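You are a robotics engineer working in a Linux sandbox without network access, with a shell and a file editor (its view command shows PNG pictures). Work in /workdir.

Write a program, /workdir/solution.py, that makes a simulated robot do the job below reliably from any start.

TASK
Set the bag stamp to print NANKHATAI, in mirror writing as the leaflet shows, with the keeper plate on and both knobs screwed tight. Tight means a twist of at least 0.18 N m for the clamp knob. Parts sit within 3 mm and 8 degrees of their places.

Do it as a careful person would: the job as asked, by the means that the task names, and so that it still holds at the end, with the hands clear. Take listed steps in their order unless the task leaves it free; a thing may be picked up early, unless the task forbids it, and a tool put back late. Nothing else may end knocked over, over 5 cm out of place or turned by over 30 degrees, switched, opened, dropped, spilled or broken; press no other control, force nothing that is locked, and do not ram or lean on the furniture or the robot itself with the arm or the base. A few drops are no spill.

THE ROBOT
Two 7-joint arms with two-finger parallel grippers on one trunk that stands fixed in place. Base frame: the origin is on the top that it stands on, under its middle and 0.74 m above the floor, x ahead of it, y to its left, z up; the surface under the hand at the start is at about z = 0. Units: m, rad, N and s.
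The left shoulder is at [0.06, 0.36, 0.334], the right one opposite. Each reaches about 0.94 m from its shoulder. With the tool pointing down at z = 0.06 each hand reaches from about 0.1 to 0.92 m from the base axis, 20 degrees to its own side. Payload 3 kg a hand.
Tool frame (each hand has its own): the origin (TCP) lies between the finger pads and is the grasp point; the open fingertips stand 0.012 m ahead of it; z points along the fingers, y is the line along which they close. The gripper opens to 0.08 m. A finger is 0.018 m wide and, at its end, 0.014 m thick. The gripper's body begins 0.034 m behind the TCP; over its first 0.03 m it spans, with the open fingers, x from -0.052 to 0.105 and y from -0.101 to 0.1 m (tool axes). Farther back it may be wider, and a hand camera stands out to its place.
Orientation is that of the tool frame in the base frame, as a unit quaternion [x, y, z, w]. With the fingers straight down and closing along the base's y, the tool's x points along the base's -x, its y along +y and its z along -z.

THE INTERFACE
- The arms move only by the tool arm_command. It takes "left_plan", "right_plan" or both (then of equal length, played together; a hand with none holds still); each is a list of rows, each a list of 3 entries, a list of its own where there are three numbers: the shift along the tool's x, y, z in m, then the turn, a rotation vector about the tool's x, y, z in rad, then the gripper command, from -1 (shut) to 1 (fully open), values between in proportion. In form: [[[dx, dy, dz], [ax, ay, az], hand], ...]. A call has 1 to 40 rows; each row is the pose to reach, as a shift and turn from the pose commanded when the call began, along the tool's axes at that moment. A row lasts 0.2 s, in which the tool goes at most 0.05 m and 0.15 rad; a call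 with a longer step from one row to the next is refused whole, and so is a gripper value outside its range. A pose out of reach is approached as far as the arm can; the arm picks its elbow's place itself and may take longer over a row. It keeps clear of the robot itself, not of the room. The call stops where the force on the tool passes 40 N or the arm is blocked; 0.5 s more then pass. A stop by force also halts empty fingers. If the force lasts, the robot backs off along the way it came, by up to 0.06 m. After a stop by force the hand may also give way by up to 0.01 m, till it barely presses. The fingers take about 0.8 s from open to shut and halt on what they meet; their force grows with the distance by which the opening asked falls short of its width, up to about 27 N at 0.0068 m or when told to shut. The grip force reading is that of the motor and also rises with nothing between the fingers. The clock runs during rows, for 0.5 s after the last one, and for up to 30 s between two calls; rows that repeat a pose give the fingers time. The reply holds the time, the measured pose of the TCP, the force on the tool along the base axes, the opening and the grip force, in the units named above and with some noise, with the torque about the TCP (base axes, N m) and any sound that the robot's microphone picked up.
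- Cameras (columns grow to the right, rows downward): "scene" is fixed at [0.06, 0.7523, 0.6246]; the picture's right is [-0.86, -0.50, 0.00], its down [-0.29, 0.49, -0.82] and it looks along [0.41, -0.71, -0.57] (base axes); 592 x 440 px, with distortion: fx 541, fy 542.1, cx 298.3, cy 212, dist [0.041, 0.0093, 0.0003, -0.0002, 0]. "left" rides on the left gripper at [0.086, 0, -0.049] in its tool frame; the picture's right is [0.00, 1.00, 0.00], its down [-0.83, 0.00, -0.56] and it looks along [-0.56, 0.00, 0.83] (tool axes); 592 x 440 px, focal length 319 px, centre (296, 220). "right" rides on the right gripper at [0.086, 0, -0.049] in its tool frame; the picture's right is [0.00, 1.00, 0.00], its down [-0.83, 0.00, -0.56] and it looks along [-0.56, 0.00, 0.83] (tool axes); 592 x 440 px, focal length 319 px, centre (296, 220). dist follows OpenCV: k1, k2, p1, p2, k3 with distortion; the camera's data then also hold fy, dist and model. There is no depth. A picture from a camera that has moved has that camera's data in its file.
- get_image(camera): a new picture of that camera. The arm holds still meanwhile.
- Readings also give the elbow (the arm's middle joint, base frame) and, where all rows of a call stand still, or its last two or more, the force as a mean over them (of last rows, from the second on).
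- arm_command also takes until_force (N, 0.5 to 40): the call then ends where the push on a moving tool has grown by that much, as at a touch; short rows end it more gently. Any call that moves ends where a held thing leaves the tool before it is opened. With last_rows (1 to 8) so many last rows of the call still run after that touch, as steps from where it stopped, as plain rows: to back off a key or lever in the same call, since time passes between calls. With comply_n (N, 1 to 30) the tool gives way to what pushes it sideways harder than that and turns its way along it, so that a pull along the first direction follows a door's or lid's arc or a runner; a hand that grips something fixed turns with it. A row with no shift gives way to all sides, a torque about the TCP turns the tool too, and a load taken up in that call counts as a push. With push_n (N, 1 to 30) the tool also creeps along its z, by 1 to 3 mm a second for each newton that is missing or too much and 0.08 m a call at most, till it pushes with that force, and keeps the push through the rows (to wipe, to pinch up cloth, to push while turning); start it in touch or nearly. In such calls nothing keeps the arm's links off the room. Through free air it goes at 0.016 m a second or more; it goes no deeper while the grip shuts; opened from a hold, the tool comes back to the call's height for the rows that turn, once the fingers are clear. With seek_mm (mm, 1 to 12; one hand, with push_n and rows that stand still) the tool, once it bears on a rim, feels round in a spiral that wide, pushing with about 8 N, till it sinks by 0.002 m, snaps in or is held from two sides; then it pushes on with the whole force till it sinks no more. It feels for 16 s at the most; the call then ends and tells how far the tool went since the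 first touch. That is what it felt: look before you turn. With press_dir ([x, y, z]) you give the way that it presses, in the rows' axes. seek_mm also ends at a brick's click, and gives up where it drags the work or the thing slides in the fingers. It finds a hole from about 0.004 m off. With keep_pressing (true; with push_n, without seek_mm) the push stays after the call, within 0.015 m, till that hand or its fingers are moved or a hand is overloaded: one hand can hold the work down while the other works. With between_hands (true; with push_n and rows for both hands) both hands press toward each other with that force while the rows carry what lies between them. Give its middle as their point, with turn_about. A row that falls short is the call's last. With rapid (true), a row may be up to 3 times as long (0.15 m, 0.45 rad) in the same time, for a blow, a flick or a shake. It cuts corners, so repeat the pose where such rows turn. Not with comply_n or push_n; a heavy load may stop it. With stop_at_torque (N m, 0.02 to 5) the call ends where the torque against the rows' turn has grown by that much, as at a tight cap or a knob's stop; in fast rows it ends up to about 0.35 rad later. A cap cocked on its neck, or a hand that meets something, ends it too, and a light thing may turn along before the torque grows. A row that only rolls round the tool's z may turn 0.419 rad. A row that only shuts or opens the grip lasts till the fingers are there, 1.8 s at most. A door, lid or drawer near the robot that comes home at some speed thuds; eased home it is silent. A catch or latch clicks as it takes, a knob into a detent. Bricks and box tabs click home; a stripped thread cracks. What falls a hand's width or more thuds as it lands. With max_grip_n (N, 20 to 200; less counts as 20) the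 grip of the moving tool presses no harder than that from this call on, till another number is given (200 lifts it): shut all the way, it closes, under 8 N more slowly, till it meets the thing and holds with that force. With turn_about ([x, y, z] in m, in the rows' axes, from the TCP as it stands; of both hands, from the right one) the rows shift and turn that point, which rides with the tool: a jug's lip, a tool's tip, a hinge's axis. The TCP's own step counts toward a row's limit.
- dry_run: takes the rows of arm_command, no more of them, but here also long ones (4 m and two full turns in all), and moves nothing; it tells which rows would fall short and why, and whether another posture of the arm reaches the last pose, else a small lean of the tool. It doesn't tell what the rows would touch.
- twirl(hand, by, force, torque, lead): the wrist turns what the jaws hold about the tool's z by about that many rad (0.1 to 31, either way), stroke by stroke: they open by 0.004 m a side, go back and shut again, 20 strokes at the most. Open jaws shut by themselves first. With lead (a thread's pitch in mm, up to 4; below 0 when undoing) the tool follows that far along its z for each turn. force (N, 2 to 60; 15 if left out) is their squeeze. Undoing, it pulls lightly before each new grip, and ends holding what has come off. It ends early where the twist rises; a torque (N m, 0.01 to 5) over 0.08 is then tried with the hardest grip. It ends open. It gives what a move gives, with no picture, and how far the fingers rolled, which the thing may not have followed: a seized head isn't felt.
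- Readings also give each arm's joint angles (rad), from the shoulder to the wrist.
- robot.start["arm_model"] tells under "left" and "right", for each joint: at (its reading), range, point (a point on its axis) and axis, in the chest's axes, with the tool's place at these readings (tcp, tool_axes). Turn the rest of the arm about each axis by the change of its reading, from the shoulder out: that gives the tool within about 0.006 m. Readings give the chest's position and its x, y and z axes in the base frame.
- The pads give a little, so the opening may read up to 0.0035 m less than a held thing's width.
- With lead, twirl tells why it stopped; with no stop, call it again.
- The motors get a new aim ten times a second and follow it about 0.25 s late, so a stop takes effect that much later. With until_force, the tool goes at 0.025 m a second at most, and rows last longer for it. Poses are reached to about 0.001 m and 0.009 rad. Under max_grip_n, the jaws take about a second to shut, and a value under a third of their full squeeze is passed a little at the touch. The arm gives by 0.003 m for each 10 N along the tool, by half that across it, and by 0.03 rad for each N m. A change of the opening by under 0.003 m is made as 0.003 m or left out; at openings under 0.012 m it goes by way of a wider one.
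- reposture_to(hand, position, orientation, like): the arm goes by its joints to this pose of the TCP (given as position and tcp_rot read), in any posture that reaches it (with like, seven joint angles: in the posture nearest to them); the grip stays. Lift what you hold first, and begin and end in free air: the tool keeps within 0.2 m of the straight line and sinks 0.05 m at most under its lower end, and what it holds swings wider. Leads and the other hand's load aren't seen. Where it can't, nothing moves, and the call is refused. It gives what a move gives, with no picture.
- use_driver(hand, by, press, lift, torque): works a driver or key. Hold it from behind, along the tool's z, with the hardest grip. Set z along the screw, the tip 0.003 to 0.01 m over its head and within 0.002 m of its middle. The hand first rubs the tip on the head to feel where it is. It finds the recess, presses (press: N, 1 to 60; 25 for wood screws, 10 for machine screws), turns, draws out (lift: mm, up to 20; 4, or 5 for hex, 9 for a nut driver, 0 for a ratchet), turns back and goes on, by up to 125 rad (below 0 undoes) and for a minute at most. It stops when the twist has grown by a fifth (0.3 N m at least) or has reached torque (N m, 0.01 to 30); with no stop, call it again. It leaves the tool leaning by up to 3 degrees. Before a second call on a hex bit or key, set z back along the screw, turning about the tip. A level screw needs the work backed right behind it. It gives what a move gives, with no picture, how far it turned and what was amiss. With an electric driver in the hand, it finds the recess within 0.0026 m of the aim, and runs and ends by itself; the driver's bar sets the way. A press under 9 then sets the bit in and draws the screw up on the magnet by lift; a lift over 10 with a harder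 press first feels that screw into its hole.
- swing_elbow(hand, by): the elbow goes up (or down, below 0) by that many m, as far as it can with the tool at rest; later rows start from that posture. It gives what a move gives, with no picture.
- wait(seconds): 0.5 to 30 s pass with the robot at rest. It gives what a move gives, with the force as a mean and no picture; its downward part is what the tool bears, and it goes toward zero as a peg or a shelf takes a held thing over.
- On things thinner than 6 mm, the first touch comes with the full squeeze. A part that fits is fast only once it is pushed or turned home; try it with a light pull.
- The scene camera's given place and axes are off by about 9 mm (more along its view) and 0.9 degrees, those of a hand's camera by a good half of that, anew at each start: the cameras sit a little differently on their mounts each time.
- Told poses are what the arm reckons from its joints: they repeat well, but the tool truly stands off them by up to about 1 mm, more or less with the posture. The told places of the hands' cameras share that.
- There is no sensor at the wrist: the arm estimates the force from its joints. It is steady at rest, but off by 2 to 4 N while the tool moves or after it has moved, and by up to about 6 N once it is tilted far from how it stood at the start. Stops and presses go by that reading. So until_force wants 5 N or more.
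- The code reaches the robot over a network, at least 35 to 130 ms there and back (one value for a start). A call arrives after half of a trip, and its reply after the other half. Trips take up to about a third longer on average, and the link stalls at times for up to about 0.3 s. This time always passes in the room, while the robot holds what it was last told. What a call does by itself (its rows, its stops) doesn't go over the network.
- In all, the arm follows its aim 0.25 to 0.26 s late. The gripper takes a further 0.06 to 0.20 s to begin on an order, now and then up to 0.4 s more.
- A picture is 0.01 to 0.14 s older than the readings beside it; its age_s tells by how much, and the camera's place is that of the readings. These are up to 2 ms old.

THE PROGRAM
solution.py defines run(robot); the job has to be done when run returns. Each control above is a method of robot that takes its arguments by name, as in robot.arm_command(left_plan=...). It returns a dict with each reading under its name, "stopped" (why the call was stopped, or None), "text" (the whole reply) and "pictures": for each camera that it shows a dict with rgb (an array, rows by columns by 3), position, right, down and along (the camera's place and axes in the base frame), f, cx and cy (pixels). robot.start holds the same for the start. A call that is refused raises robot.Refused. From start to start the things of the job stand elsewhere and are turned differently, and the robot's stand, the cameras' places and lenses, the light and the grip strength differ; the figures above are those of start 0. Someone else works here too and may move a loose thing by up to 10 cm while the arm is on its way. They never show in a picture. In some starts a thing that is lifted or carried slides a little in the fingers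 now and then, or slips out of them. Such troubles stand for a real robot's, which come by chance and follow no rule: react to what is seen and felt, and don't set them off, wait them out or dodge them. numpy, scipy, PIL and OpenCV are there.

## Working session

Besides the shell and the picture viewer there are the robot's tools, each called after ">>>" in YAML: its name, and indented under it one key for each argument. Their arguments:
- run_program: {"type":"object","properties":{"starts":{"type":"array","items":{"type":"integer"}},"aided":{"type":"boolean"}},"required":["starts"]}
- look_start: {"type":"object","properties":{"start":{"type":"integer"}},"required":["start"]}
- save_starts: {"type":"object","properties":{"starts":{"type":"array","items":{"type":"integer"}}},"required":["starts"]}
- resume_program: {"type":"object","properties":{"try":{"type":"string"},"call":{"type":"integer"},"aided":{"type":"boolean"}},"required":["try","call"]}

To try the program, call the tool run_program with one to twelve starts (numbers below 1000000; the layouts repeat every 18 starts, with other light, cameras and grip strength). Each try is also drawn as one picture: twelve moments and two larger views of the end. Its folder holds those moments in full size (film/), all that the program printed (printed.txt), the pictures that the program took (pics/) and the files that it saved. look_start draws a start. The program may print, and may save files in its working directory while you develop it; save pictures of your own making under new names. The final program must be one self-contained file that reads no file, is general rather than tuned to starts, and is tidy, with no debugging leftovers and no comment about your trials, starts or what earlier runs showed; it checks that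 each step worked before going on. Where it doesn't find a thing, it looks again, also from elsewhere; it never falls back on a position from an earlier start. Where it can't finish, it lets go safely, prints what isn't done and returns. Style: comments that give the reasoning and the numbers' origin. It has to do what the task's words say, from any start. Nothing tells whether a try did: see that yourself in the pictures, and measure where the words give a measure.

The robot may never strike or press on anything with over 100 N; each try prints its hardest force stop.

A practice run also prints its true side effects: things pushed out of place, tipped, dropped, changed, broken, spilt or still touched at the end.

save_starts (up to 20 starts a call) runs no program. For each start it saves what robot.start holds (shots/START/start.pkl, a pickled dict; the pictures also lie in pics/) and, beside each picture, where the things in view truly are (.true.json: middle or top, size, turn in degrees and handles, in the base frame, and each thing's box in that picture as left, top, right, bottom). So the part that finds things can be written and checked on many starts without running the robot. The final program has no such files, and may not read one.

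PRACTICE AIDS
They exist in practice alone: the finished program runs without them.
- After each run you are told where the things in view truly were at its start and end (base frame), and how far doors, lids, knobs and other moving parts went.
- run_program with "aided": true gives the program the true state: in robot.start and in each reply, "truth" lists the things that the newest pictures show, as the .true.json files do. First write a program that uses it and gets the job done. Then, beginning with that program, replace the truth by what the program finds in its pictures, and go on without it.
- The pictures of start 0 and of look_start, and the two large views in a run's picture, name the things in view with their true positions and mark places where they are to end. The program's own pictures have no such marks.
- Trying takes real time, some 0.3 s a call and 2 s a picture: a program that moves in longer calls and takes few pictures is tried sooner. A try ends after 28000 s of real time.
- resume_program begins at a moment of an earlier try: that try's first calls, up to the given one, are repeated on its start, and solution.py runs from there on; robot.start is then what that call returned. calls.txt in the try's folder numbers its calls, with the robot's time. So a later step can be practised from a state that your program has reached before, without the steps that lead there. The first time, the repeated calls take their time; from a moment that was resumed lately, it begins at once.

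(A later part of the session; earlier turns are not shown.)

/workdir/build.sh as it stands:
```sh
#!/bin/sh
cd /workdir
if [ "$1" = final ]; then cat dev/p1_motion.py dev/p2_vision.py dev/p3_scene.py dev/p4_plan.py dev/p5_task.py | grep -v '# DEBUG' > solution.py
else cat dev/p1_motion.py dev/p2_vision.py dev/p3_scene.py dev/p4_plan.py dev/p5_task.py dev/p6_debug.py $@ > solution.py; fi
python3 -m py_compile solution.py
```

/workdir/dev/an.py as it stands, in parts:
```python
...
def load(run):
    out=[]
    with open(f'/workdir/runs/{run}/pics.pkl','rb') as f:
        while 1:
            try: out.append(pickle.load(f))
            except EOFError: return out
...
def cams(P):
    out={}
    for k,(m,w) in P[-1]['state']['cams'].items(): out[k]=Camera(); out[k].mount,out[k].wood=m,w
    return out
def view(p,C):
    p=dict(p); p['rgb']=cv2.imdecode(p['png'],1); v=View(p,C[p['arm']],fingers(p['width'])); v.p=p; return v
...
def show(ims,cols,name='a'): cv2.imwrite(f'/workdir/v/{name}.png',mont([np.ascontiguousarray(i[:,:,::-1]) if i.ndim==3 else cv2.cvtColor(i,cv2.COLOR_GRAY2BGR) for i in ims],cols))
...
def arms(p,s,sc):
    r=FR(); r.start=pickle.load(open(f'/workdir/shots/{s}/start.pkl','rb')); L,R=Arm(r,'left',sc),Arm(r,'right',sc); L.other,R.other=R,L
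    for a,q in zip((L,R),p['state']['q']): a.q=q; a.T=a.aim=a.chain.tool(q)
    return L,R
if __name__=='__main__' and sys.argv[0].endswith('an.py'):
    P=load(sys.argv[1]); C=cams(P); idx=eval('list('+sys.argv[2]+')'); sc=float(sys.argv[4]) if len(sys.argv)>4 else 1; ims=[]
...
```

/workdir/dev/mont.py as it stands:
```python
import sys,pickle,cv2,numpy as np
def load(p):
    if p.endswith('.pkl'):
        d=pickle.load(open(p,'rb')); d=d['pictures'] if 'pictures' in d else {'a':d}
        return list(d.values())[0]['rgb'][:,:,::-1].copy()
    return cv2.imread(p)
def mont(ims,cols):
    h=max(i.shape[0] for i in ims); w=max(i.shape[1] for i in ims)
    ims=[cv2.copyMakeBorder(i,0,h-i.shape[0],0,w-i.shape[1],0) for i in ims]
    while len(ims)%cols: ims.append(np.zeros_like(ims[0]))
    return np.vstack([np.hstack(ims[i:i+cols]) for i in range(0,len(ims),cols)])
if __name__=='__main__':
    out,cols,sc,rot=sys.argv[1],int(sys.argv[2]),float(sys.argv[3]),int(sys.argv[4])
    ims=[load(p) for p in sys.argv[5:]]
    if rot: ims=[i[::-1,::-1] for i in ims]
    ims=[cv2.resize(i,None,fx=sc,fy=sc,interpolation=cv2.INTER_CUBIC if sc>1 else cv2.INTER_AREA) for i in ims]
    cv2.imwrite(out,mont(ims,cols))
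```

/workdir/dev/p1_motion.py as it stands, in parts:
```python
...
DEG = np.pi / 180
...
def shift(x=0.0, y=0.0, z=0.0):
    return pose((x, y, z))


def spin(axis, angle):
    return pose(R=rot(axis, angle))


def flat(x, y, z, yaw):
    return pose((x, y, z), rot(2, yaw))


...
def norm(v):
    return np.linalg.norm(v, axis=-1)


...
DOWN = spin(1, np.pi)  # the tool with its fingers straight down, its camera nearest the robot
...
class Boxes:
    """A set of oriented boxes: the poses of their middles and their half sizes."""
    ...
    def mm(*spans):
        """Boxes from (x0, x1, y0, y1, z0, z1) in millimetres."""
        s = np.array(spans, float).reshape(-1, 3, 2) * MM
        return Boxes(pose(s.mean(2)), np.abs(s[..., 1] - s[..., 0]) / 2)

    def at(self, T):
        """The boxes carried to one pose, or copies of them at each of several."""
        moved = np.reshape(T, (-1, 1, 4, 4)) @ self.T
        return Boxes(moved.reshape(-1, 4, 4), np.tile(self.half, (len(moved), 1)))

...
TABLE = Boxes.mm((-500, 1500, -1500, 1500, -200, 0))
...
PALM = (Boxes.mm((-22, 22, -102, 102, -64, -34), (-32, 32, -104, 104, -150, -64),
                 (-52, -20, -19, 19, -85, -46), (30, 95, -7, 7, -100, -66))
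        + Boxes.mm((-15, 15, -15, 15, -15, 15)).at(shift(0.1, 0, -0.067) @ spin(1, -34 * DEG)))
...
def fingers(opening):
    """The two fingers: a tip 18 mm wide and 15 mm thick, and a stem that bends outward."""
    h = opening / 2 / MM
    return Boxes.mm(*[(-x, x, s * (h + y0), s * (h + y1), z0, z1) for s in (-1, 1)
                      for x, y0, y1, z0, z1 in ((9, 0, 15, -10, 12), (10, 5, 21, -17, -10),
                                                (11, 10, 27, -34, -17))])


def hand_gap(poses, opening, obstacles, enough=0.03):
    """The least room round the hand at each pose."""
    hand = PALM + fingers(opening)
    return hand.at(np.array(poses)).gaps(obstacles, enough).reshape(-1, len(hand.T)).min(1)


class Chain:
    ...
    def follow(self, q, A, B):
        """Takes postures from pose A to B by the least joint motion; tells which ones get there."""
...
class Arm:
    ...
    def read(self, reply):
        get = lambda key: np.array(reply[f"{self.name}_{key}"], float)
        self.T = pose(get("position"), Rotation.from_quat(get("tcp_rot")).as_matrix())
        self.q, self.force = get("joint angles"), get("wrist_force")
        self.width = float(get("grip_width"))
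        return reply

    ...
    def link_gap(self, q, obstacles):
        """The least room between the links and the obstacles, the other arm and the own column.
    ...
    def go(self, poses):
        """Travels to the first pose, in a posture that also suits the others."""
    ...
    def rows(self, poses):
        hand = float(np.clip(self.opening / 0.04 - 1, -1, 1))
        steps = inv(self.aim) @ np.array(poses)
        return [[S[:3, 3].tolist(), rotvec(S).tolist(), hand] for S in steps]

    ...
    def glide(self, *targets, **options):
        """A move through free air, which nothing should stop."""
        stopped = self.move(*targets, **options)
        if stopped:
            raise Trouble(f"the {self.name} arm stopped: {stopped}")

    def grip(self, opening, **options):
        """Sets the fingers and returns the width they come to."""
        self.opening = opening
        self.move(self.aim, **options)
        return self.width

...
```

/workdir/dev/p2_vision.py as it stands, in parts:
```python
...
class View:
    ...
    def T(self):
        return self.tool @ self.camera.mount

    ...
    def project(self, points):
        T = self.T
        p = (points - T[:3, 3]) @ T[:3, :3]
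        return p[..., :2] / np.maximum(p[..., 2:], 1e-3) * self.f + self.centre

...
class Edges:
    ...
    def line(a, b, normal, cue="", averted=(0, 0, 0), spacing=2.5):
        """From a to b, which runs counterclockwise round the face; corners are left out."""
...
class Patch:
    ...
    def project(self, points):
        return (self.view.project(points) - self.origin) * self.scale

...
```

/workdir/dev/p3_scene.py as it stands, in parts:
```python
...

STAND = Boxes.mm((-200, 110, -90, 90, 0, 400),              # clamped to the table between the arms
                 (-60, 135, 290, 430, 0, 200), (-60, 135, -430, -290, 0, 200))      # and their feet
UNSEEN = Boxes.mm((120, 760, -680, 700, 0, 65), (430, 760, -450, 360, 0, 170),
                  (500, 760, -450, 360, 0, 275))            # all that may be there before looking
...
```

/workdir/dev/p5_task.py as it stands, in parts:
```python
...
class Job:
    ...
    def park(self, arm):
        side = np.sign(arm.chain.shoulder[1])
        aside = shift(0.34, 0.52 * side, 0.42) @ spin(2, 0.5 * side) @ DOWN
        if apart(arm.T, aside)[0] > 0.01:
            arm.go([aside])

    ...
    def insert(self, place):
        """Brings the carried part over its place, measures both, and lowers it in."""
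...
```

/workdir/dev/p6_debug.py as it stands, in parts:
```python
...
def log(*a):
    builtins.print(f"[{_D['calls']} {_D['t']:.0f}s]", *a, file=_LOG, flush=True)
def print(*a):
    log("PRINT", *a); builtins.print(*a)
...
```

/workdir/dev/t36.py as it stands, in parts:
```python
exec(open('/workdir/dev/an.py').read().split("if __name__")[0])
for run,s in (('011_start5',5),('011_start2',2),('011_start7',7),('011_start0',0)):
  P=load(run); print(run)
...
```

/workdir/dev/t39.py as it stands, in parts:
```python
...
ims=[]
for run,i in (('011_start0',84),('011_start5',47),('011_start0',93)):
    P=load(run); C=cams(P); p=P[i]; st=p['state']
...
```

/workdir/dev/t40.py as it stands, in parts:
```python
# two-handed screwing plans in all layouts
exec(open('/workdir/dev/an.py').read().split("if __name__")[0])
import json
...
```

View /workdir/v/a.png

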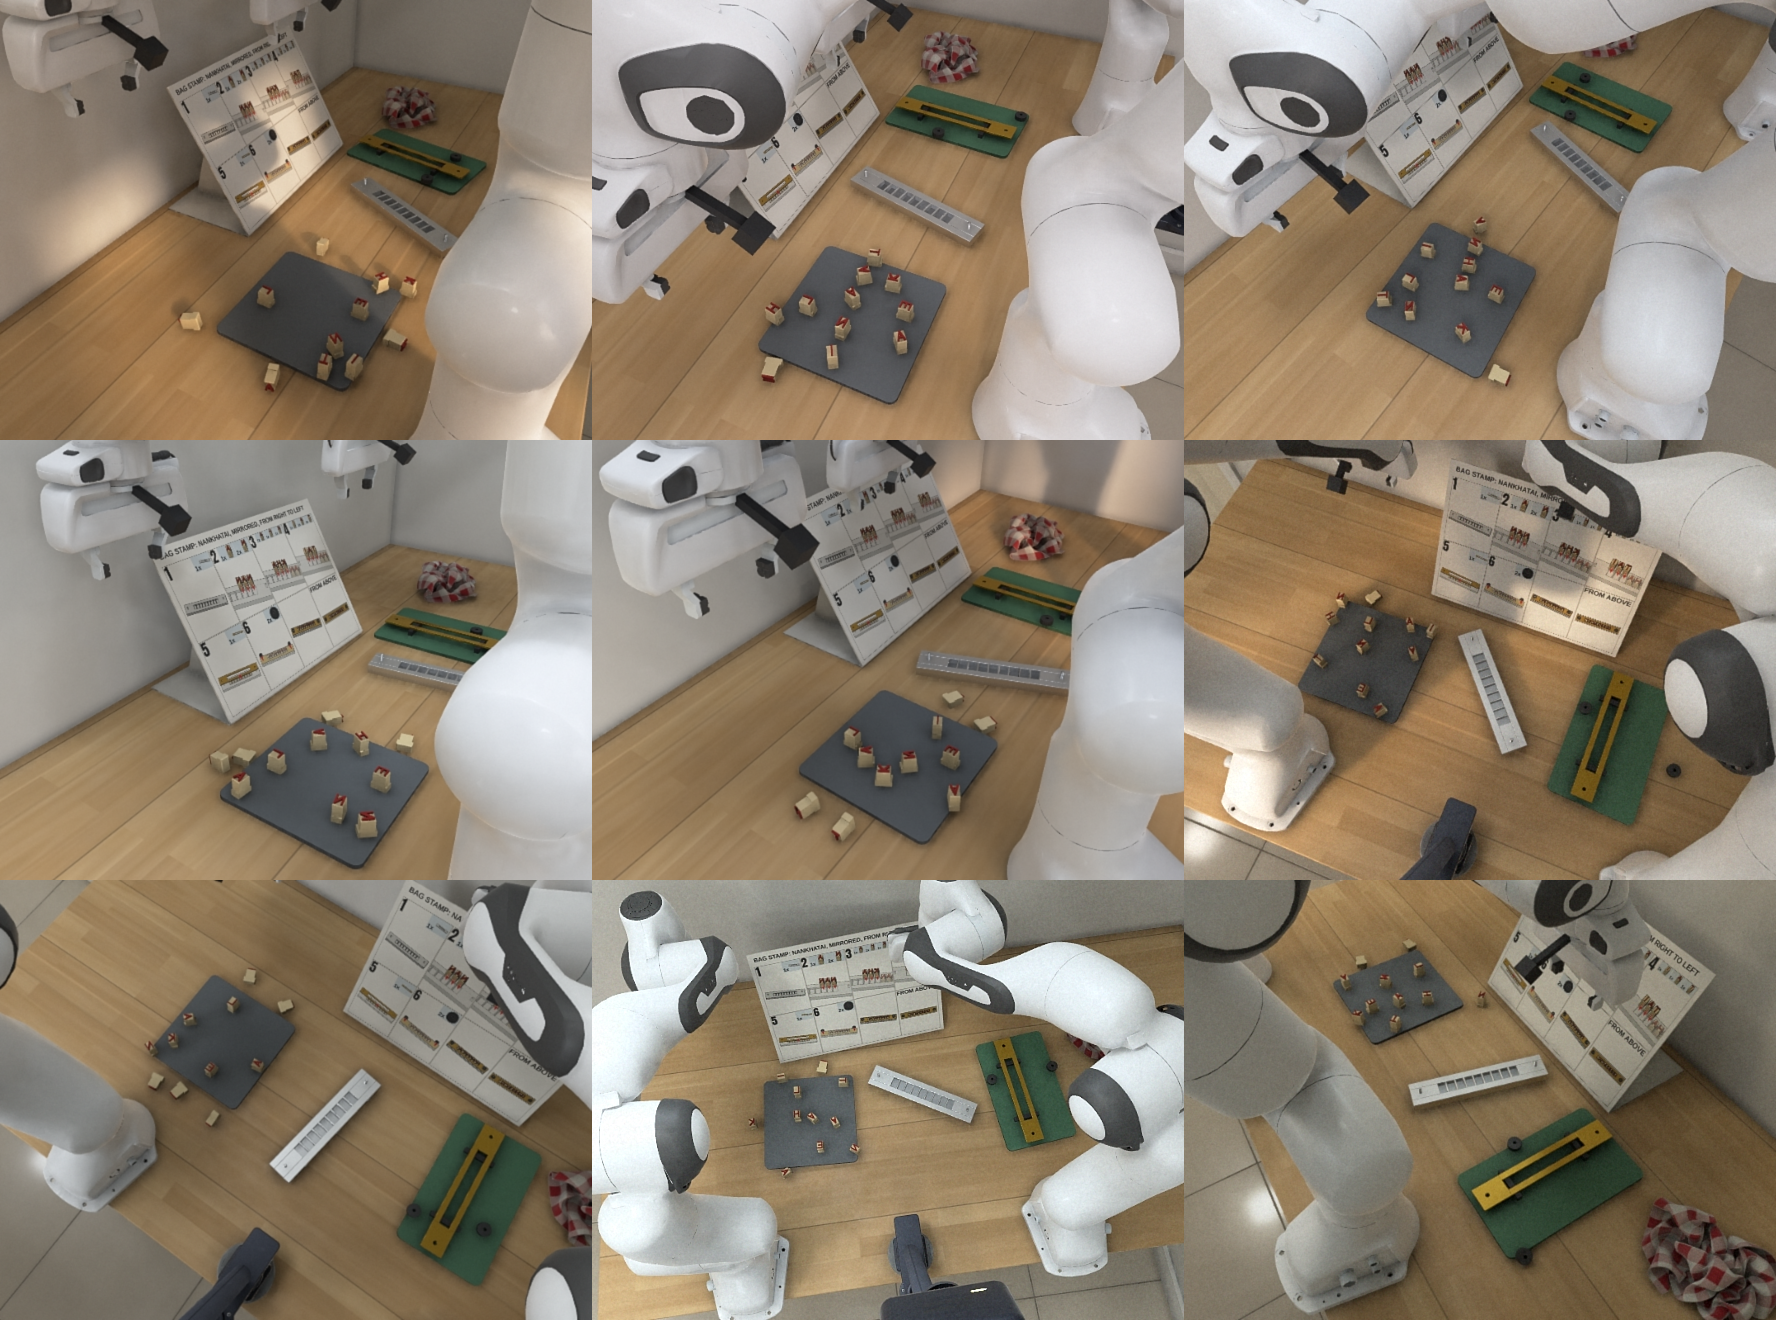

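```bash
cd /workdir; cat > dev/t42.py <<'E'
import json,glob,cv2,numpy as np,sys,itertools
sys.path.insert(0,'dev'); from mont import mont
def cam(s):
    d=json.load(open(f'shots/{s}/pics/000_scene.json')); R=np.array([d['right'],d['down'],d['along']]); p=np.array(d['position'])
    K=np.array([[d['f'] if 'f' in d else d['fx'],0,d['cx']],[0,d.get('fy',d.get('f')),d['cy']],[0,0,1]]); return R,p,K,np.array(d.get('dist',[0]*5),float)
def proj(s,X):
    R,p,K,D=cam(s); return cv2.projectPoints((np.array(X,float).reshape(-1,3)-p)@R.T,np.zeros(3),np.zeros(3),K,D)[0][:,0]
boxes=eval(sys.argv[1]); ims=[]
for s in (5,6,7,9,10,14,15,16,11,8,12,17):
    im=cv2.imread(f'shots/{s}/pics/000_scene.png'); c=proj(s,[0.02,0,0.05])[0]; o=np.clip(c-[80,90],0,[592-160,440-160]).astype(int)
    im=cv2.resize(im[o[1]:o[1]+160,o[0]:o[0]+160],None,fx=2.6,fy=2.6,interpolation=cv2.INTER_CUBIC); im=np.uint8(255*(im/255.)**.6)
    for b in boxes:
        C=np.array(list(itertools.product(b[0:2],b[2:4],b[4:6])))/1e3; q=((proj(s,C)-o)*2.6).astype(int)
        for i,j in itertools.combinations(range(8),2):
            if bin(i^j).count('1')==1: cv2.line(im,tuple(q[i].tolist()),tuple(q[j].tolist()),(0,255,255),1)
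    cv2.putText(im,str(s),(5,20),0,.7,(0,0,255),2); ims.append(im)
cv2.imwrite('v/a.png',mont(ims,4))
E
python3 dev/t42.py '[(-50,100,-25,25,0,60)]'
```

```text
(no output)
```

View /workdir/v/a.png

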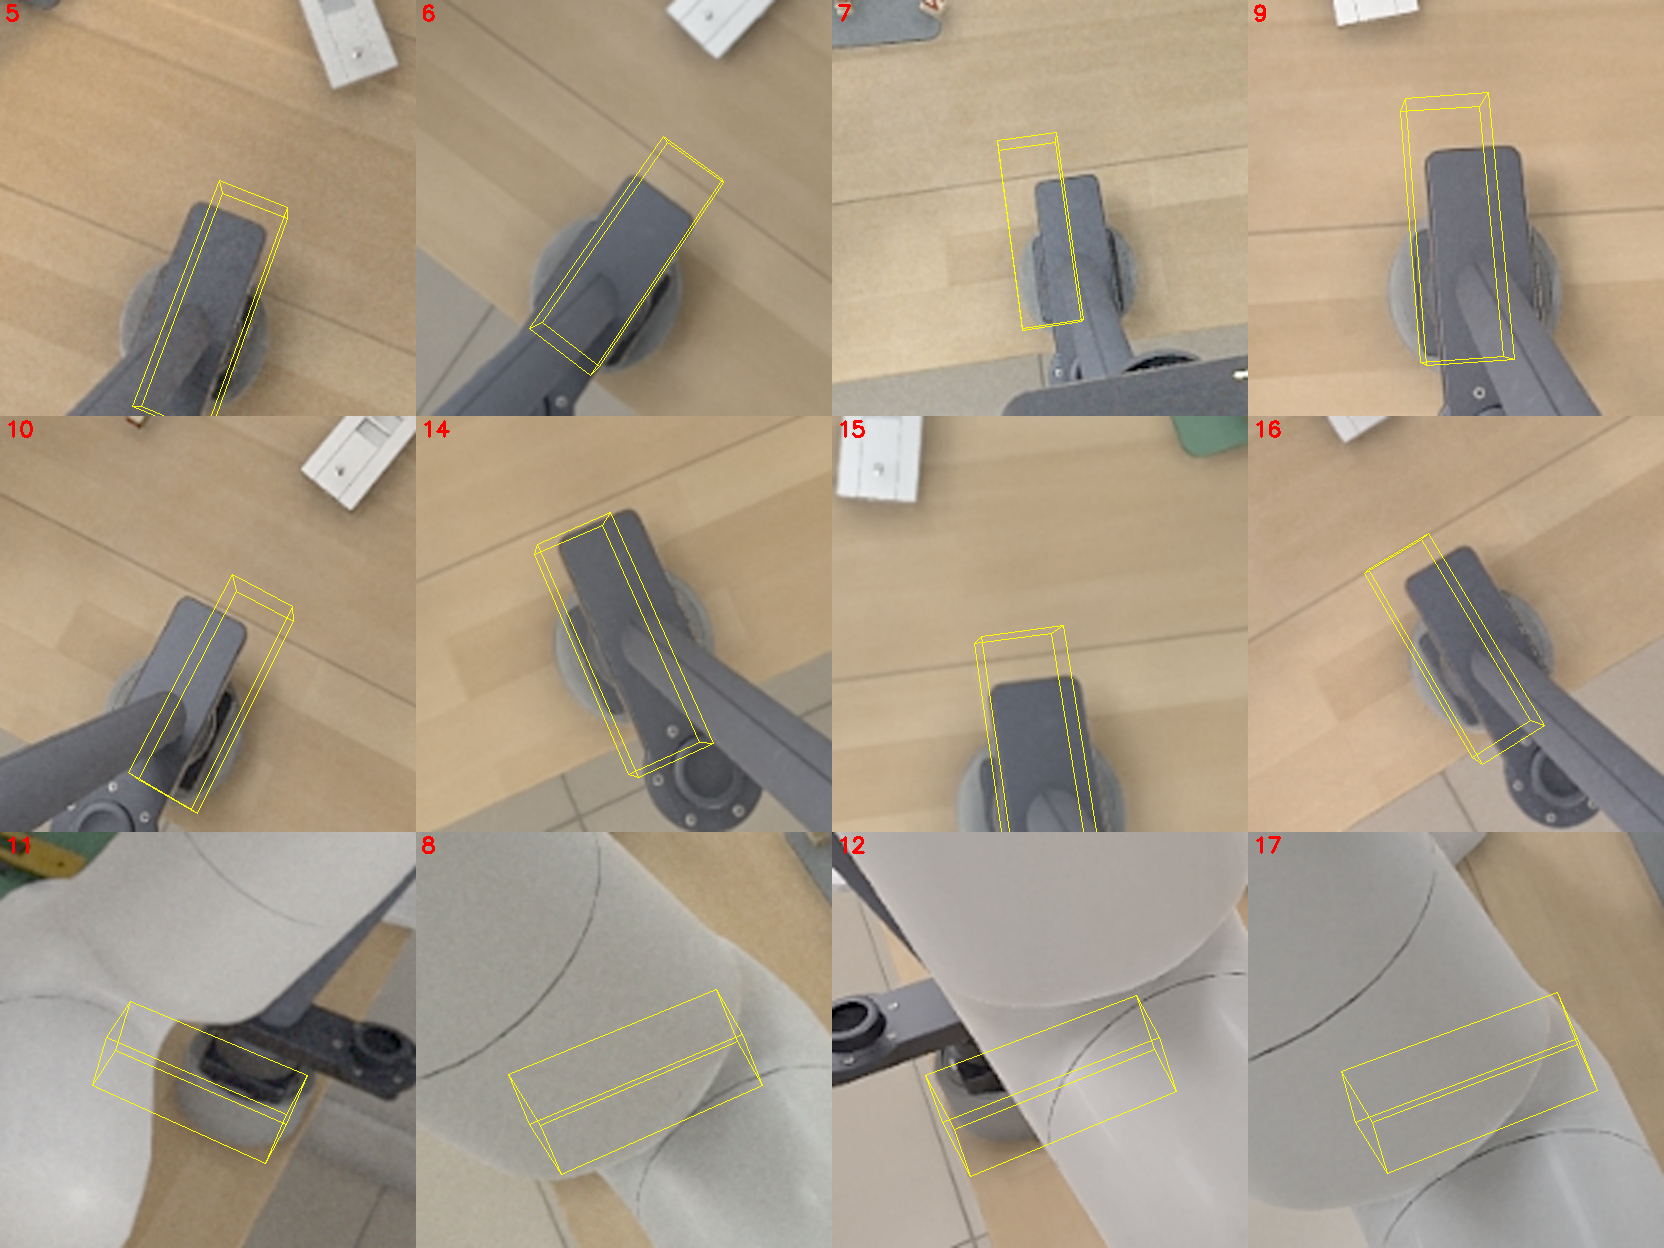

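```bash
cd /workdir; cat > dev/t43.py <<'E'
exec(open('/workdir/dev/an.py').read().split("if __name__")[0])
ims=[]; boxes=eval(sys.argv[1]); got=[]
for run in ('011_start2','011_start5','011_start7','018_start3','018_start4','011_start0'):
    P=load(run); C=cams(P)
    for i,p in enumerate(P):
        R=np.column_stack([p[k] for k in ('right','down','along')]); x=(np.array([.05,0,.1])-p['position'])@R
        if x[2]>.1 and abs(x[0]/x[2])<.8 and abs(x[1]/x[2])<.6: got.append((run,i,np.array(p['position']),p,C))
print([(g[0],g[1],g[2].round(2).tolist()) for g in got])
sel=[]
for g in got:
    if all(norm(g[2]-h[2])>.1 for h in sel): sel.append(g)
for run,i,pos,p,C in sel[:9]:
    v=view(p,C); im=np.uint8(255*(v.p['rgb']/255.)**.6).copy()
    for b in boxes:
        Cn=np.array(list(itertools.product(b[0:2],b[2:4],b[4:6])))/1e3; q=v.project(Cn).astype(int)
        for a,j in itertools.combinations(range(8),2):
            if bin(a^j).count('1')==1: cv2.line(im,tuple(q[a].tolist()),tuple(q[j].tolist()),(255,255,0),1)
    cv2.putText(im,f'{run} {i} {pos.round(2)}',(5,20),0,.5,(255,0,0),1); ims.append(im)
show(ims,3)
E
export OMP_NUM_THREADS=1; python3 dev/t43.py '[(-50,50,-50,50,0,30),(-50,70,-27,27,90,120)]' | cut -c1-600
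```

```text
[('011_start2', 56, [0.3, 0.63, 0.07]), ('011_start2', 57, [0.3, 0.63, 0.08]), ('011_start5', 81, [0.39, 0.17, 0.3]), ('011_start5', 82, [0.39, 0.17, 0.3]), ('011_start7', 41, [0.45, 0.03, 0.07]), ('011_start7', 42, [0.45, 0.03, 0.08]), ('011_start7', 83, [0.44, -0.04, 0.08]), ('011_start7', 148, [0.43, -0.03, 0.29]), ('018_start4', 45, [0.34, 0.02, 0.2]), ('018_start4', 46, [0.28, -0.12, 0.19]), ('011_start0', 30, [0.59, 0.36, 0.07]), ('011_start0', 31, [0.59, 0.36, 0.07]), ('011_start0', 106, [0.43, -0.03, 0.3]), ('011_start0', 107, [0.43, -0.03, 0.3]), ('011_start0', 150, [0.37, -0.15, 0.07
```

View /workdir/v/a.png

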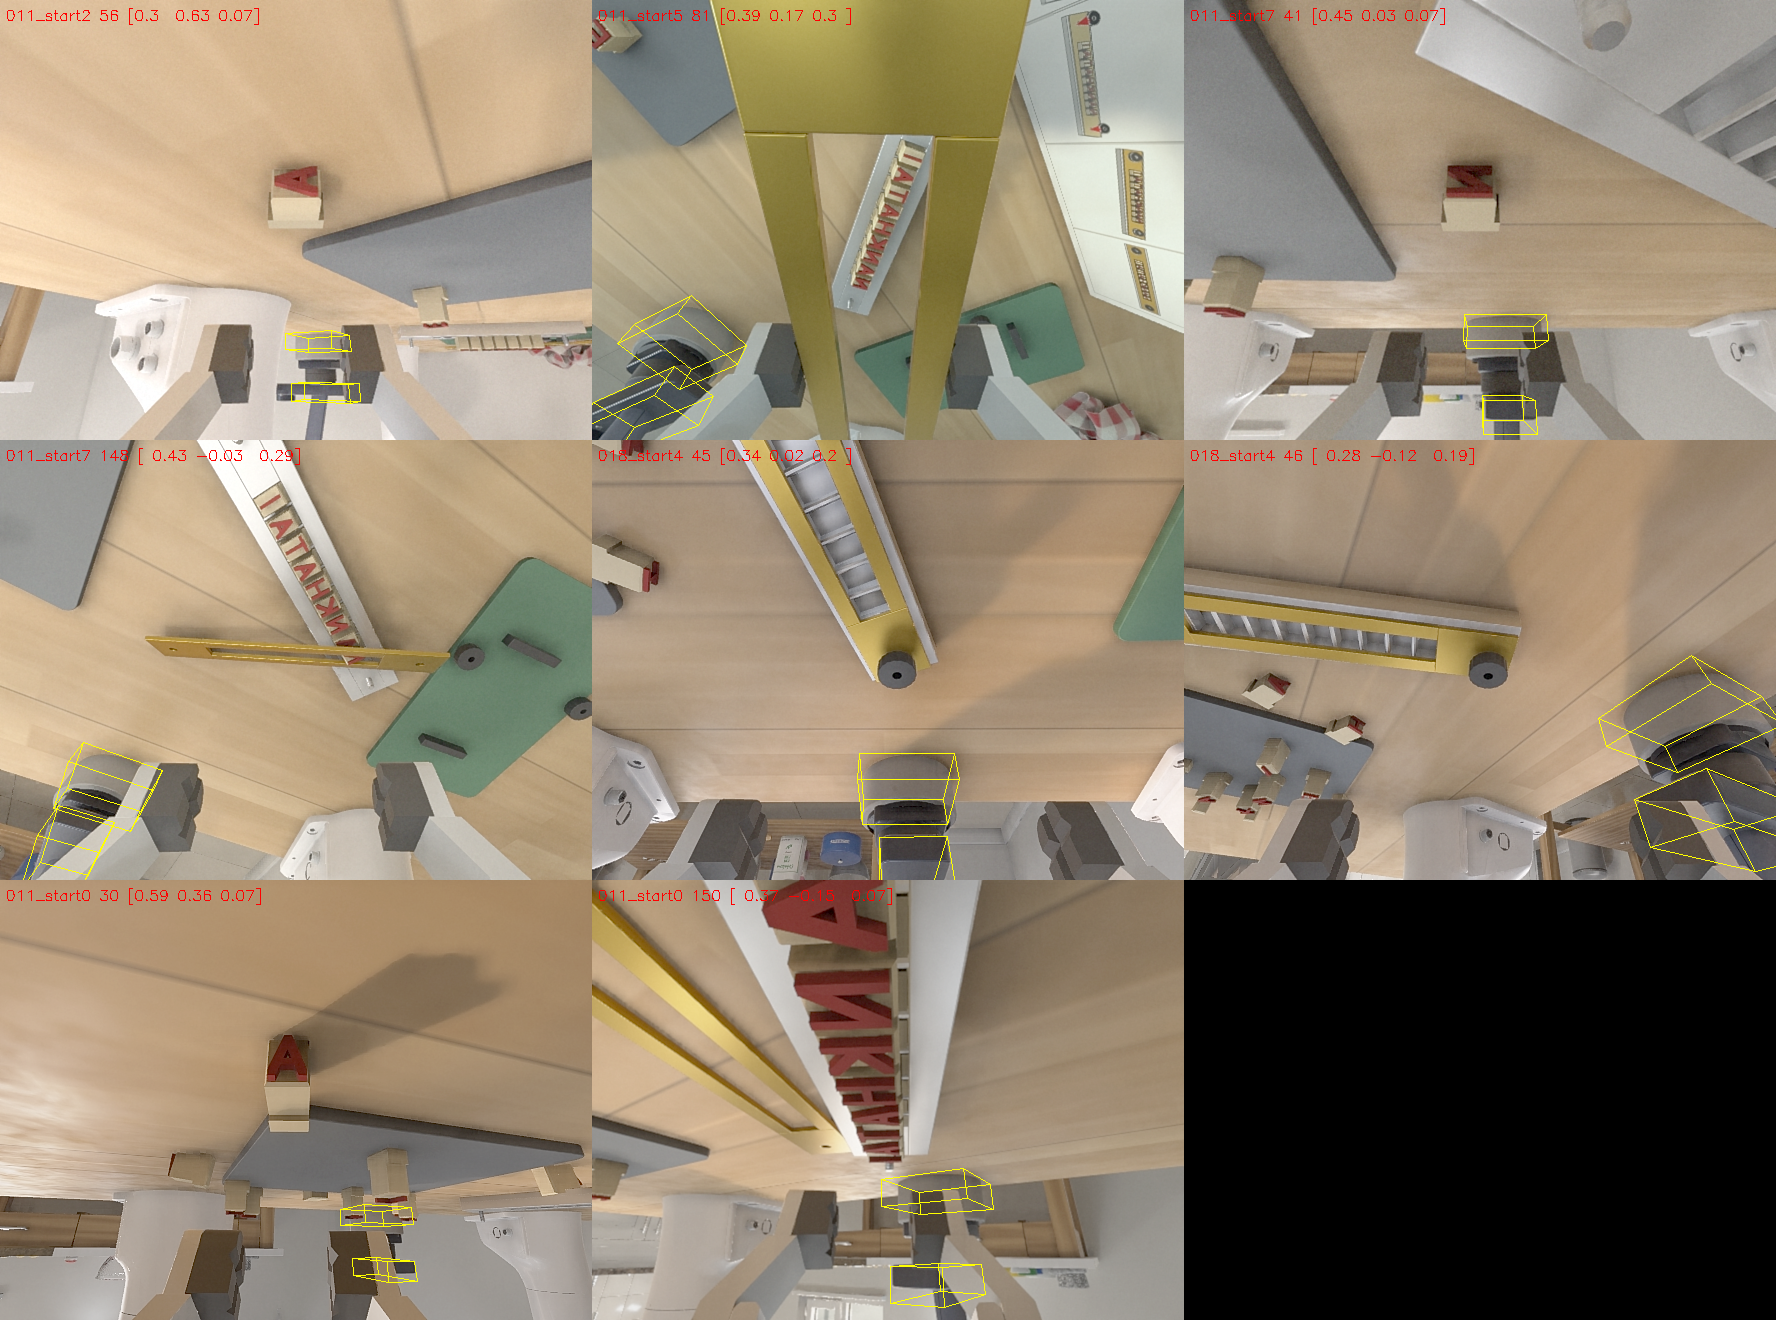

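```bash
cd /workdir; python3 - <<'E'
import sys; sys.path.insert(0,'/workdir/dev'); from sub import *
cut(3,'STAND = Boxes.mm(','UNSEEN = ','''# The trunk's round foot, the bracket on it and its pole; and the feet of the arms.
STAND = Boxes.mm((-55, 55, -55, 55, 0, 90), (-200, 75, -32, 32, 0, 125), (-200, 40, -30, 30, 0, 700),
                 (-60, 135, 290, 430, 0, 200), (-60, 135, -430, -290, 0, 200))
''')
E
cat > dev/e22.py <<'E'
def _work(self):
    sc = self.scene; L, R = self.left, self.right
    sc.leaflet = flat(0.45, 0.11, 0, 0)
    for arm in (L, R): arm.glide(shift(z=max(0.38 - arm.T[2, 3], 0)) @ arm.aim, step=0.045)
    self.park(L); self.arm = R; R.grip(0.034); L.grip(0.066)
    def dry(arm, poses, tag):
        r = self.robot.r.dry_run(**{f"{arm.name}_plan": arm.rows(poses)}); log(tag, r["text"][:420]); return r["text"]
    trunk = STAND[:3]
    for yaw0 in (0, 180):
        R.go([shift(0.24, 0, 0.11) @ spin(2, yaw0 * DEG) @ DOWN]); log("q", R.q)
        for z in (0.036,):
            for y in (0, 0.05):
                for yaw in (-90, -45, 0, 45, 90):
                    poses = [shift(0.24 - 0.005 * k, y, z) @ spin(2, (yaw0 + yaw) * DEG) @ DOWN for k in range(36)]
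                    log("gaps", (hand_gap(poses, 0.034, trunk, 0.2) * 1e3).round(0)[::5])
                    dry(R, poses, f"trunk yaw {yaw0 + yaw} y {y}")
    # other hand
    self.park(R); self.arm = L
    for yawL in (180, 90, 0):
        self.park(R); H = shift(0.3, 0.12, 0.12) @ spin(2, yawL * DEG) @ DOWN; L.go([H]); log("L", L.q)
        R.go([shift(0.3, -0.22, 0.138) @ DOWN]); log("R", R.q)
        for yaw in (-90, -45, 0, 45, 90):
            poses = [shift(0.3, -0.22 + 0.008 * k, 0.138) @ spin(2, yaw * DEG) @ DOWN for k in range(40)]
            q = R.chain.follow(R.q[None], R.T, poses[0])[0]; qs = []
            for a, b in zip(poses, poses[1:]): qs.append(q[0]); q = R.chain.follow(q, a, b)[0]
            log("link", (R.link_gap(np.array(qs), TABLE) * 1e3).round(0)[::2]); log("hand", (hand_gap(poses, 0.034, (PALM + fingers(.066)).at(L.T), 0.2) * 1e3).round(0)[::2])
            dry(R, poses, f"other {yawL} {yaw}")
Job.work = _work
Job.finish = lambda self: None
E
./build.sh dev/e22.py
```

```text
(no output)
```

>>> run_program:
  starts: [9]
  aided: true

```text
start 9: the program ran to its end; ended at 56 s after 52 calls; force stops 0; side effects: none; picture: runs/020_start9/film.png
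truly, at the start (base frame, m): stamp holder middle [0.299, 0.061, 0.017], turned -173.0 degrees; letter n block middle [0.43, 0.379, 0.011], turned -88.0 degrees; letter a block middle [0.198, 0.173, 0.007], turned -165.0 degrees; letter n block middle [0.305, 0.333, 0.024], turned -35.0 degrees; letter k block middle [0.178, 0.268, 0.024], turned 2.0 degrees; letter h block middle [0.363, 0.448, 0.007], turned 143.0 degrees; letter a block middle [0.264, 0.225, 0.024], turned -79.0 degrees; letter t block middle [0.305, 0.273, 0.024], turned -143.0 degrees; letter a block middle [0.373, 0.273, 0.024], turned -73.0 degrees; letter i block middle [0.352, 0.201, 0.024], turned 94.0 degrees; keeper plate middle [0.305, -0.215, 0.022], turned 0.0 degrees; clamp knob middle [0.296, -0.154, 0.014], turned -28.0 degrees; clamp knob middle [0.248, -0.326, 0.011], turned 80.0 degrees; stamp leaflet middle [0.551, 0.114, 0.133], turned -90.0 degrees; letter l block middle [0.355, 0.335, 0.024], turned -90.0 degrees; letter board middle [0.285, 0.31, 0.004], turned -90.0 degrees
truly, at the end (base frame, m): stamp holder middle [0.299, 0.061, 0.017], turned -173.0 degrees; letter n block middle [0.43, 0.379, 0.011], turned -88.0 degrees; letter a block middle [0.198, 0.173, 0.007], turned -165.0 degrees; letter k block middle [0.178, 0.268, 0.024], turned 2.0 degrees; keeper plate middle [0.305, -0.215, 0.022], turned 0.0 degrees; clamp knob middle [0.296, -0.154, 0.014], turned -28.0 degrees; clamp knob middle [0.248, -0.326, 0.011], turned 80.0 degrees; keeper board middle [0.305, -0.235, 0.01], turned -90.0 degrees; letter e block middle [0.215, 0.285, 0.024], turned -90.0 degrees; letter board middle [0.285, 0.31, 0.004], turned -90.0 degrees; stamp leaflet middle [0.551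, 0.114, 0.133], turned -90.0 degrees; red towel middle [0.42, -0.484, 0.021], its own corners [[0.478, -0.578, 0.004], [0.404, -0.511, 0.001], [0.33, -0.479, 0.005], [0.466, -0.42, 0.007]], 20% lying open
```

```bash
cd /workdir; cut -c1-330 runs/020_start9/log.txt | sed 's/^\[[0-9]* [0-9]*s\] //'
```

```text
q [ 0.86  0.05  0.24  2.72 -0.04  0.37  1.13]
gaps [ 61.  36.  11. -14. -37. -54. -54. -62.]
trunk yaw -90 y 0 right hand would fall short: row 20, 21, 22, 23, 24, 25, 26, 27, 28, 29, 30, 31, 32, 33, 34, 35, 36 (row 20: the arm would meet the robot's body; short by 0.004 m and 0.0 rad; no clear posture reaches the last pose from here)
gaps [ 69.  44.  27.   9.  -9. -25. -34. -52.]
trunk yaw -45 y 0 right hand would fall short: row 29, 30, 31, 32, 33, 34, 35, 36 (row 29: the arm would meet the robot's body; short by 0.007 m and 0.0 rad; no clear posture reaches the last pose from here)
gaps [ 44.  19.  -6. -31. -43. -45. -45. -45.]
trunk yaw 0 y 0 right hand would fall short: row 23, 24, 25, 26, 27, 28, 29, 30, 31, 32, 33, 34, 35, 36 (row 23: the arm would meet the robot's body; short by 0.004 m and 0.0 rad; no clear posture reaches the last pose from here)
gaps [ 69.  44.  27.   9.  -9. -25. -34. -52.]
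trunk yaw 45 y 0 right hand would fall short: row 34, 35, 36 (row 34: the arm would meet the robot's body; short by 0.008 m and 0.0 rad; no clear posture reaches the last pose from here)
gaps [ 61.  36.  11. -14. -37. -54. -54. -62.]
trunk yaw 90 y 0 right hand would fall short: row 23, 24, 25, 26, 27, 28, 29, 30, 31, 32, 33, 34, 35, 36 (row 23: the arm would meet the robot's body; short by 0.004 m and 0.0 rad; no clear posture reaches the last pose from here)
gaps [ 61.  36.  11. -14. -17. -20. -20. -29.]
trunk yaw -90 y 0.05 right hand would fall short: row 16, 17, 18, 19, 20, 21, 22, 23, 24, 25, 26, 27, 28, 29, 30, 31, 32, 33, 34, 35, 36 (row 16: the arm would meet the robot's body; short by 0.005 m and 0.0 rad; no clear posture reaches the last pose from here)
gaps [ 69.  44.  19.  -6. -25. -48. -55. -71.]
trunk yaw -45 y 0.05 right hand would fall short: row 21, 22, 23, 24, 25, 26, 27, 28, 29, 30, 31, 32, 33, 34, 35, 36 (row 21: the arm would meet the robot's body; short by 0.004 m and 0.0 rad; no clear posture reaches the last pose from here)
gaps [ 44.  19.   3.   1.  -8.  -8. -17. -32.]
trunk yaw 0 y 0.05 every row is in reach
gaps [ 69.  44.  19.  -6. -27. -37. -37. -46.]
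trunk yaw 45 y 0.05 right hand would fall short: row 28, 29, 30, 31, 32, 33, 34, 35, 36 (row 28: the arm would meet the robot's body; short by 0.006 m and 0.0 rad; no clear posture reaches the last pose from here; it does with the tool turned by [-0.367, 0.367, 0.0] rad about the base axes)
gaps [ 61.  36.  11. -14. -17. -20. -20. -20.]
trunk yaw 90 y 0.05 right hand would fall short: row 29, 30, 31, 32, 33, 34, 35, 36 (row 29: the arm would meet the robot's body; short by 0.004 m and 0.0 rad; no clear posture reaches the last pose from here)
q [ 1.06  0.05  0.04  2.72 -0.01  0.37 -2.03]
gaps [ 61.  36.  11. -14. -37. -54. -54. -62.]
trunk yaw 90 y 0 right hand would fall short: row 23, 24, 25, 26, 27, 28, 29, 30, 31, 32, 33, 34, 35, 36 (row 23: the arm would meet the robot's body; short by 0.005 m and 0.0 rad; no clear posture reaches the last pose from here)
gaps [ 69.  44.  27.   9.  -9. -25. -34. -52.]
trunk yaw 135 y 0 right hand would fall short: row 34, 35, 36 (row 34: the arm would meet the robot's body; short by 0.008 m and 0.0 rad; no clear posture reaches the last pose from here)
gaps [113.  88.  63.  38.  13. -12. -37. -43.]
trunk yaw 180 y 0 right hand would fall short: row 33, 34, 35, 36 (row 33: the arm would meet the robot's body; short by 0.006 m and 0.0 rad; no clear posture reaches the last pose from here; it does with the tool turned by [-0.367, 0.367, 0.0] rad about the base axes)
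gaps [ 69.  44.  27.   9.  -9. -25. -34. -52.]
trunk yaw 225 y 0 right hand would fall short: row 34, 35, 36 (row 34: the arm would meet the robot's body; short by 0.008 m and 0.0 rad; no clear posture reaches the last pose from here)
gaps [ 61.  36.  11. -14. -37. -54. -54. -62.]
trunk yaw 270 y 0 right hand would fall short: row 23, 24, 25, 26, 27, 28, 29, 30, 31, 32, 33, 34, 35, 36 (row 23: the arm would meet the robot's body; short by 0.004 m and 0.0 rad; no clear posture reaches the last pose from here)
gaps [ 61.  36.  11. -14. -17. -20. -20. -20.]
trunk yaw 90 y 0.05 right hand would fall short: row 29, 30, 31, 32, 33, 34, 35, 36 (row 29: the arm would meet the robot's body; short by 0.004 m and 0.0 rad; no clear posture reaches the last pose from here)
gaps [ 69.  44.  19.  -6. -25. -48. -55. -71.]
trunk yaw 135 y 0.05 right hand would fall short: row 27, 28, 29, 30, 31, 32, 33, 34, 35, 36 (row 27: the arm would meet the robot's body; short by 0.004 m and 0.0 rad; no clear posture reaches the last pose from here)
gaps [113.  88.  63.  38.  13.  -1. -17. -32.]
trunk yaw 180 y 0.05 every row is in reach
gaps [ 95.  78.  60.  40.  15. -10. -29. -32.]
trunk yaw 225 y 0.05 right hand would fall short: row 35, 36 (row 35: the arm would meet the robot's body; short by 0.004 m and 0.0 rad; no clear posture reaches the last pose from here; it does with the tool turned by [-0.262, 0.0, 0.0] rad about the base axes)
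gaps [ 61.  36.  11. -14. -17. -20. -20. -29.]
trunk yaw 270 y 0.05 right hand would fall short: row 28, 29, 30, 31, 32, 33, 34, 35, 36 (row 28: the arm would meet the robot's body; short by 0.007 m and 0.0 rad; no clear posture reaches the last pose from here)
L [ 0.79 -0.13  0.    2.92  0.    0.35 -2.36]
R [-0.45 -1.02  1.37  3.    1.28  1.05 -0.28]
link [  24.   32.   41.   50.   46.   30.   15.   -0.  -14.  -26.  -33.  -31.  -33.  -47.  -60.  -72.  -84.  -95. -103. -105.]
hand [115.  99.  83.  67.  51.  35.  19.   3. -13. -29. -42. -42. -42. -42. -42. -42. -52. -67. -67. -67.]
other 180 -90 right hand would fall short: row 23, 28, 29, 30, 31, 32, 33, 34, 35, 36, 37, 38, 39, 40 (row 23: the arm would meet the other arm; short by 0.007 m and 0.0 rad; no clear posture reaches the last pose from here)
link [  23.   31.   40.   49.   59.   62.   48.   35.   21.    8.   -6.  -19.  -32.  -46.  -59.  -71.  -83.  -95. -103. -105.]
hand [140. 124. 108.  92.  76.  60.  44.  33.  22.  10.  -1. -12. -24. -35. -46. -58. -67. -67. -67. -67.]
other 180 -45 right hand would fall short: row 25, 33, 34, 35, 36, 37, 38, 39, 40 (row 25: the arm would meet the other arm; short by 0.006 m and 0.0 rad; no clear posture reaches the last pose from here)
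link [  22.   30.   39.   48.   55.   39.   23.    8.   -8.  -23.  -38.  -50.  -54.  -47.  -57.  -70.  -82.  -93. -103. -106.]
hand [132. 116. 100.  84.  68.  52.  36.  20.   4. -12. -28. -44. -60. -64. -64. -64. -64. -64. -64. -64.]
other 180 0 right hand would fall short: row 26, 32, 33, 34, 35, 36, 37, 38, 39, 40 (row 26: the arm would meet the other arm; short by 0.007 m and 0.0 rad; no clear posture reaches the last pose from here)
link [  21.   29.   37.   46.   56.   65.   51.   38.   24.   11.   -2.  -16.  -29.  -42.  -55.  -68.  -80.  -92. -102. -107.]
hand [140. 124. 108.  92.  76.  60.  45.  33.  22.  11.  -1. -12. -23. -35. -46. -57. -67. -67. -67. -67.]
other 180 45 right hand would fall short: row 26, 33, 34, 35, 36, 37, 38, 39, 40 (row 26: the arm would meet the other arm; short by 0.007 m and 0.0 rad; no clear posture reaches the last pose from here; it does with the tool turned by [0.524, 0.0, 0.0] rad about the base axes)
link [  19.   27.   35.   44.   53.   63.   54.   41.   27.   14.    1.  -12.  -26.  -39.  -52.  -65.  -77.  -89. -100. -107.]
hand [184. 168. 152. 136. 120. 104.  88.  72.  56.  40.  24.   8.  -8. -24. -40. -40. -52. -67. -67. -67.]
other 180 90 right hand would fall short: row 26, 33, 34, 35, 36, 37, 38, 39, 40 (row 26: the arm would meet the other arm; short by 0.004 m and 0.0 rad; no clear posture reaches the last pose from here; it does with the tool turned by [0.367, 0.367, 0.0] rad about the base axes)
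L [ 1.79 -0.26 -1.16  2.89 -0.61  0.42 -3.51]
R [-0.46 -1.02  1.36  2.99  1.28  1.05 -0.29]
link [ 24.  32.  41.  50.  34.  19.   4. -11. -22. -26. -17.  -4. -11. -22. -29. -32. -42. -55. -70. -85.]
hand [ 92.  78.  65.  52.  39.  25.  12.  -1. -13. -20. -22. -22. -22. -22. -37. -42. -43. -54. -54. -38.]
other 90 -90 right hand would fall short: row 30, 33, 34, 35, 36, 37, 38, 39, 40 (row 30: the arm would meet the other arm; short by 0.006 m and 0.0 rad; no clear posture reaches the last pose from here)
link [ 23.  31.  40.  49.  59.  62.  48.  35.  22.  12.   3.  -7. -21. -32. -37. -31. -40. -55. -70. -85.]
hand [123. 107.  91.  79.  67.  56.  45.  34.  23.  15.   8.  -2. -13. -24. -36. -36. -44. -60. -68. -68.]
other 90 -45 right hand would fall short: row 30, 33, 34, 35, 36, 37, 38, 39, 40 (row 30: the arm would meet the robot's body; short by 0.006 m and 0.0 rad; no clear posture reaches the last pose from here; it does with the tool turned by [0.524, 0.0, 0.0] rad about the base axes)
link [ 22.  30.  39.  48.  44.  28.  12.  -4. -19. -34. -46. -43. -32. -45. -50. -65. -81. -84. -70. -85.]
hand [115.  99.  83.  67.  51.  35.  20.   5. -11. -27. -36. -36. -36. -36. -36. -36. -52. -68. -68. -68.]
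other 90 0 right hand would fall short: row 32, 33, 34, 35, 36, 37, 38, 39, 40 (row 32: the arm would meet the other arm; short by 0.003 m and 0.0 rad; no clear posture reaches the last pose from here)
link [ 21.  29.  37.  46.  56.  62.  48.  34.  22.  11.   2.  -7. -21. -33. -38. -31. -39. -55. -70. -85.]
hand [123. 107.  91.  78.  67.  55.  44.  33.  23.  15.   7.  -2. -14. -25. -36. -36. -44. -60. -68. -68.]
other 90 45 right hand would fall short: row 32, 33, 34, 35, 36, 37, 38, 39, 40 (row 32: the arm would meet the other arm; short by 0.008 m and 0.0 rad; no clear posture reaches the last pose from here; it does with the tool turned by [0.524, 0.0, 0.0] rad about the base axes)
link [ 19.  27.  35.  44.  53.  63.  64.  48.  33.  17.   2. -13. -26. -33. -27. -31. -39. -55. -70. -85.]
hand [167. 151. 135. 119. 103.  87.  71.  55.  39.  23.   7.  -9. -20. -24. -27. -36. -27. -18. -32. -39.]
other 90 90 right hand would fall short: row 33, 34, 35, 36, 37, 38, 39, 40 (row 33: the arm would meet the other arm; short by 0.008 m and 0.0 rad; no clear posture reaches the last pose from here; it does with the tool turned by [0.367, 0.367, 0.0] rad about the base axes)
L [ 1.7  -0.22 -1.04  2.9  -0.52  0.4   1.14]
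R [-0.46 -1.02  1.37  2.99  1.28  1.06 -0.29]
link [ 24.  32.  41.  50.  46.  31.  16.   1. -13. -25. -33. -31. -24. -32. -35. -45. -52. -61. -74. -86.]
hand [115.  99.  83.  67.  51.  35.  19.   3. -13. -29. -42. -42. -42. -42. -42. -42. -52. -68. -68. -68.]
other 0 -90 right hand would fall short: row 29, 33, 34, 35, 36, 37, 38, 39, 40 (row 29: the arm would meet the other arm; short by 0.006 m and 0.0 rad; no clear posture reaches the last pose from here)
link [ 23.  31.  40.  49.  59.  65.  54.  43.  30.  17.   5.  -5. -12. -25. -37. -45. -52. -60. -73. -85.]
hand [140. 124. 108.  92.  77.  62.  48.  34.  22.  11.  -0. -12. -23. -34. -46. -57. -68. -68. -68. -68.]
other 0 -45 right hand would fall short: row 29, 33, 34, 35, 36, 37, 38, 39, 40 (row 29: the arm would meet the robot's body; short by 0.006 m and 0.0 rad; no clear posture reaches the last pose from here; it does with the tool turned by [0.524, 0.0, 0.0] rad about the base axes)
link [ 22.  30.  39.  48.  56.  40.  24.   8.  -7. -22. -37. -49. -54. -47. -50. -66. -82. -84. -71. -85.]
hand [132. 116. 100.  84.  68.  52.  36.  20.   4. -12. -28. -44. -60. -64. -64. -64. -64. -64. -64. -64.]
other 0 0 right hand would fall short: row 32, 33, 34, 35, 36, 37, 38, 39, 40 (row 32: the arm would meet the other arm; short by 0.008 m and 0.0 rad; no clear posture reaches the last pose from here)
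link [ 21.  29.  37.  46.  56.  66.  57.  43.  29.  16.   4.  -6. -13. -25. -38. -46. -52. -56. -71. -85.]
hand [140. 124. 108.  92.  76.  60.  44.  33.  21.  10.  -1. -13. -24. -35. -47. -58. -68. -68. -68. -68.]
other 0 45 right hand would fall short: row 32, 33, 34, 35, 36, 37, 38, 39, 40 (row 32: the arm would meet the other arm; short by 0.008 m and 0.0 rad; no clear posture reaches the last pose from here; it does with the tool turned by [0.524, 0.0, 0.0] rad about the base axes)
link [ 19.  27.  35.  44.  53.  63.  63.  53.  43.  29.  14.  -1. -15. -29. -38. -45. -52. -55. -71. -85.]
hand [184. 168. 152. 136. 120. 104.  88.  72.  56.  40.  24.   8.  -8. -24. -39. -39. -52. -68. -68. -68.]
other 0 90 right hand would fall short: row 32, 33, 34, 35, 36, 37, 38, 39, 40 (row 32: the arm would meet the other arm; short by 0.008 m and 0.0 rad; no clear posture reaches the last pose from here; it does with the tool turned by [0.367, 0.367, 0.0] rad about the base axes)
```

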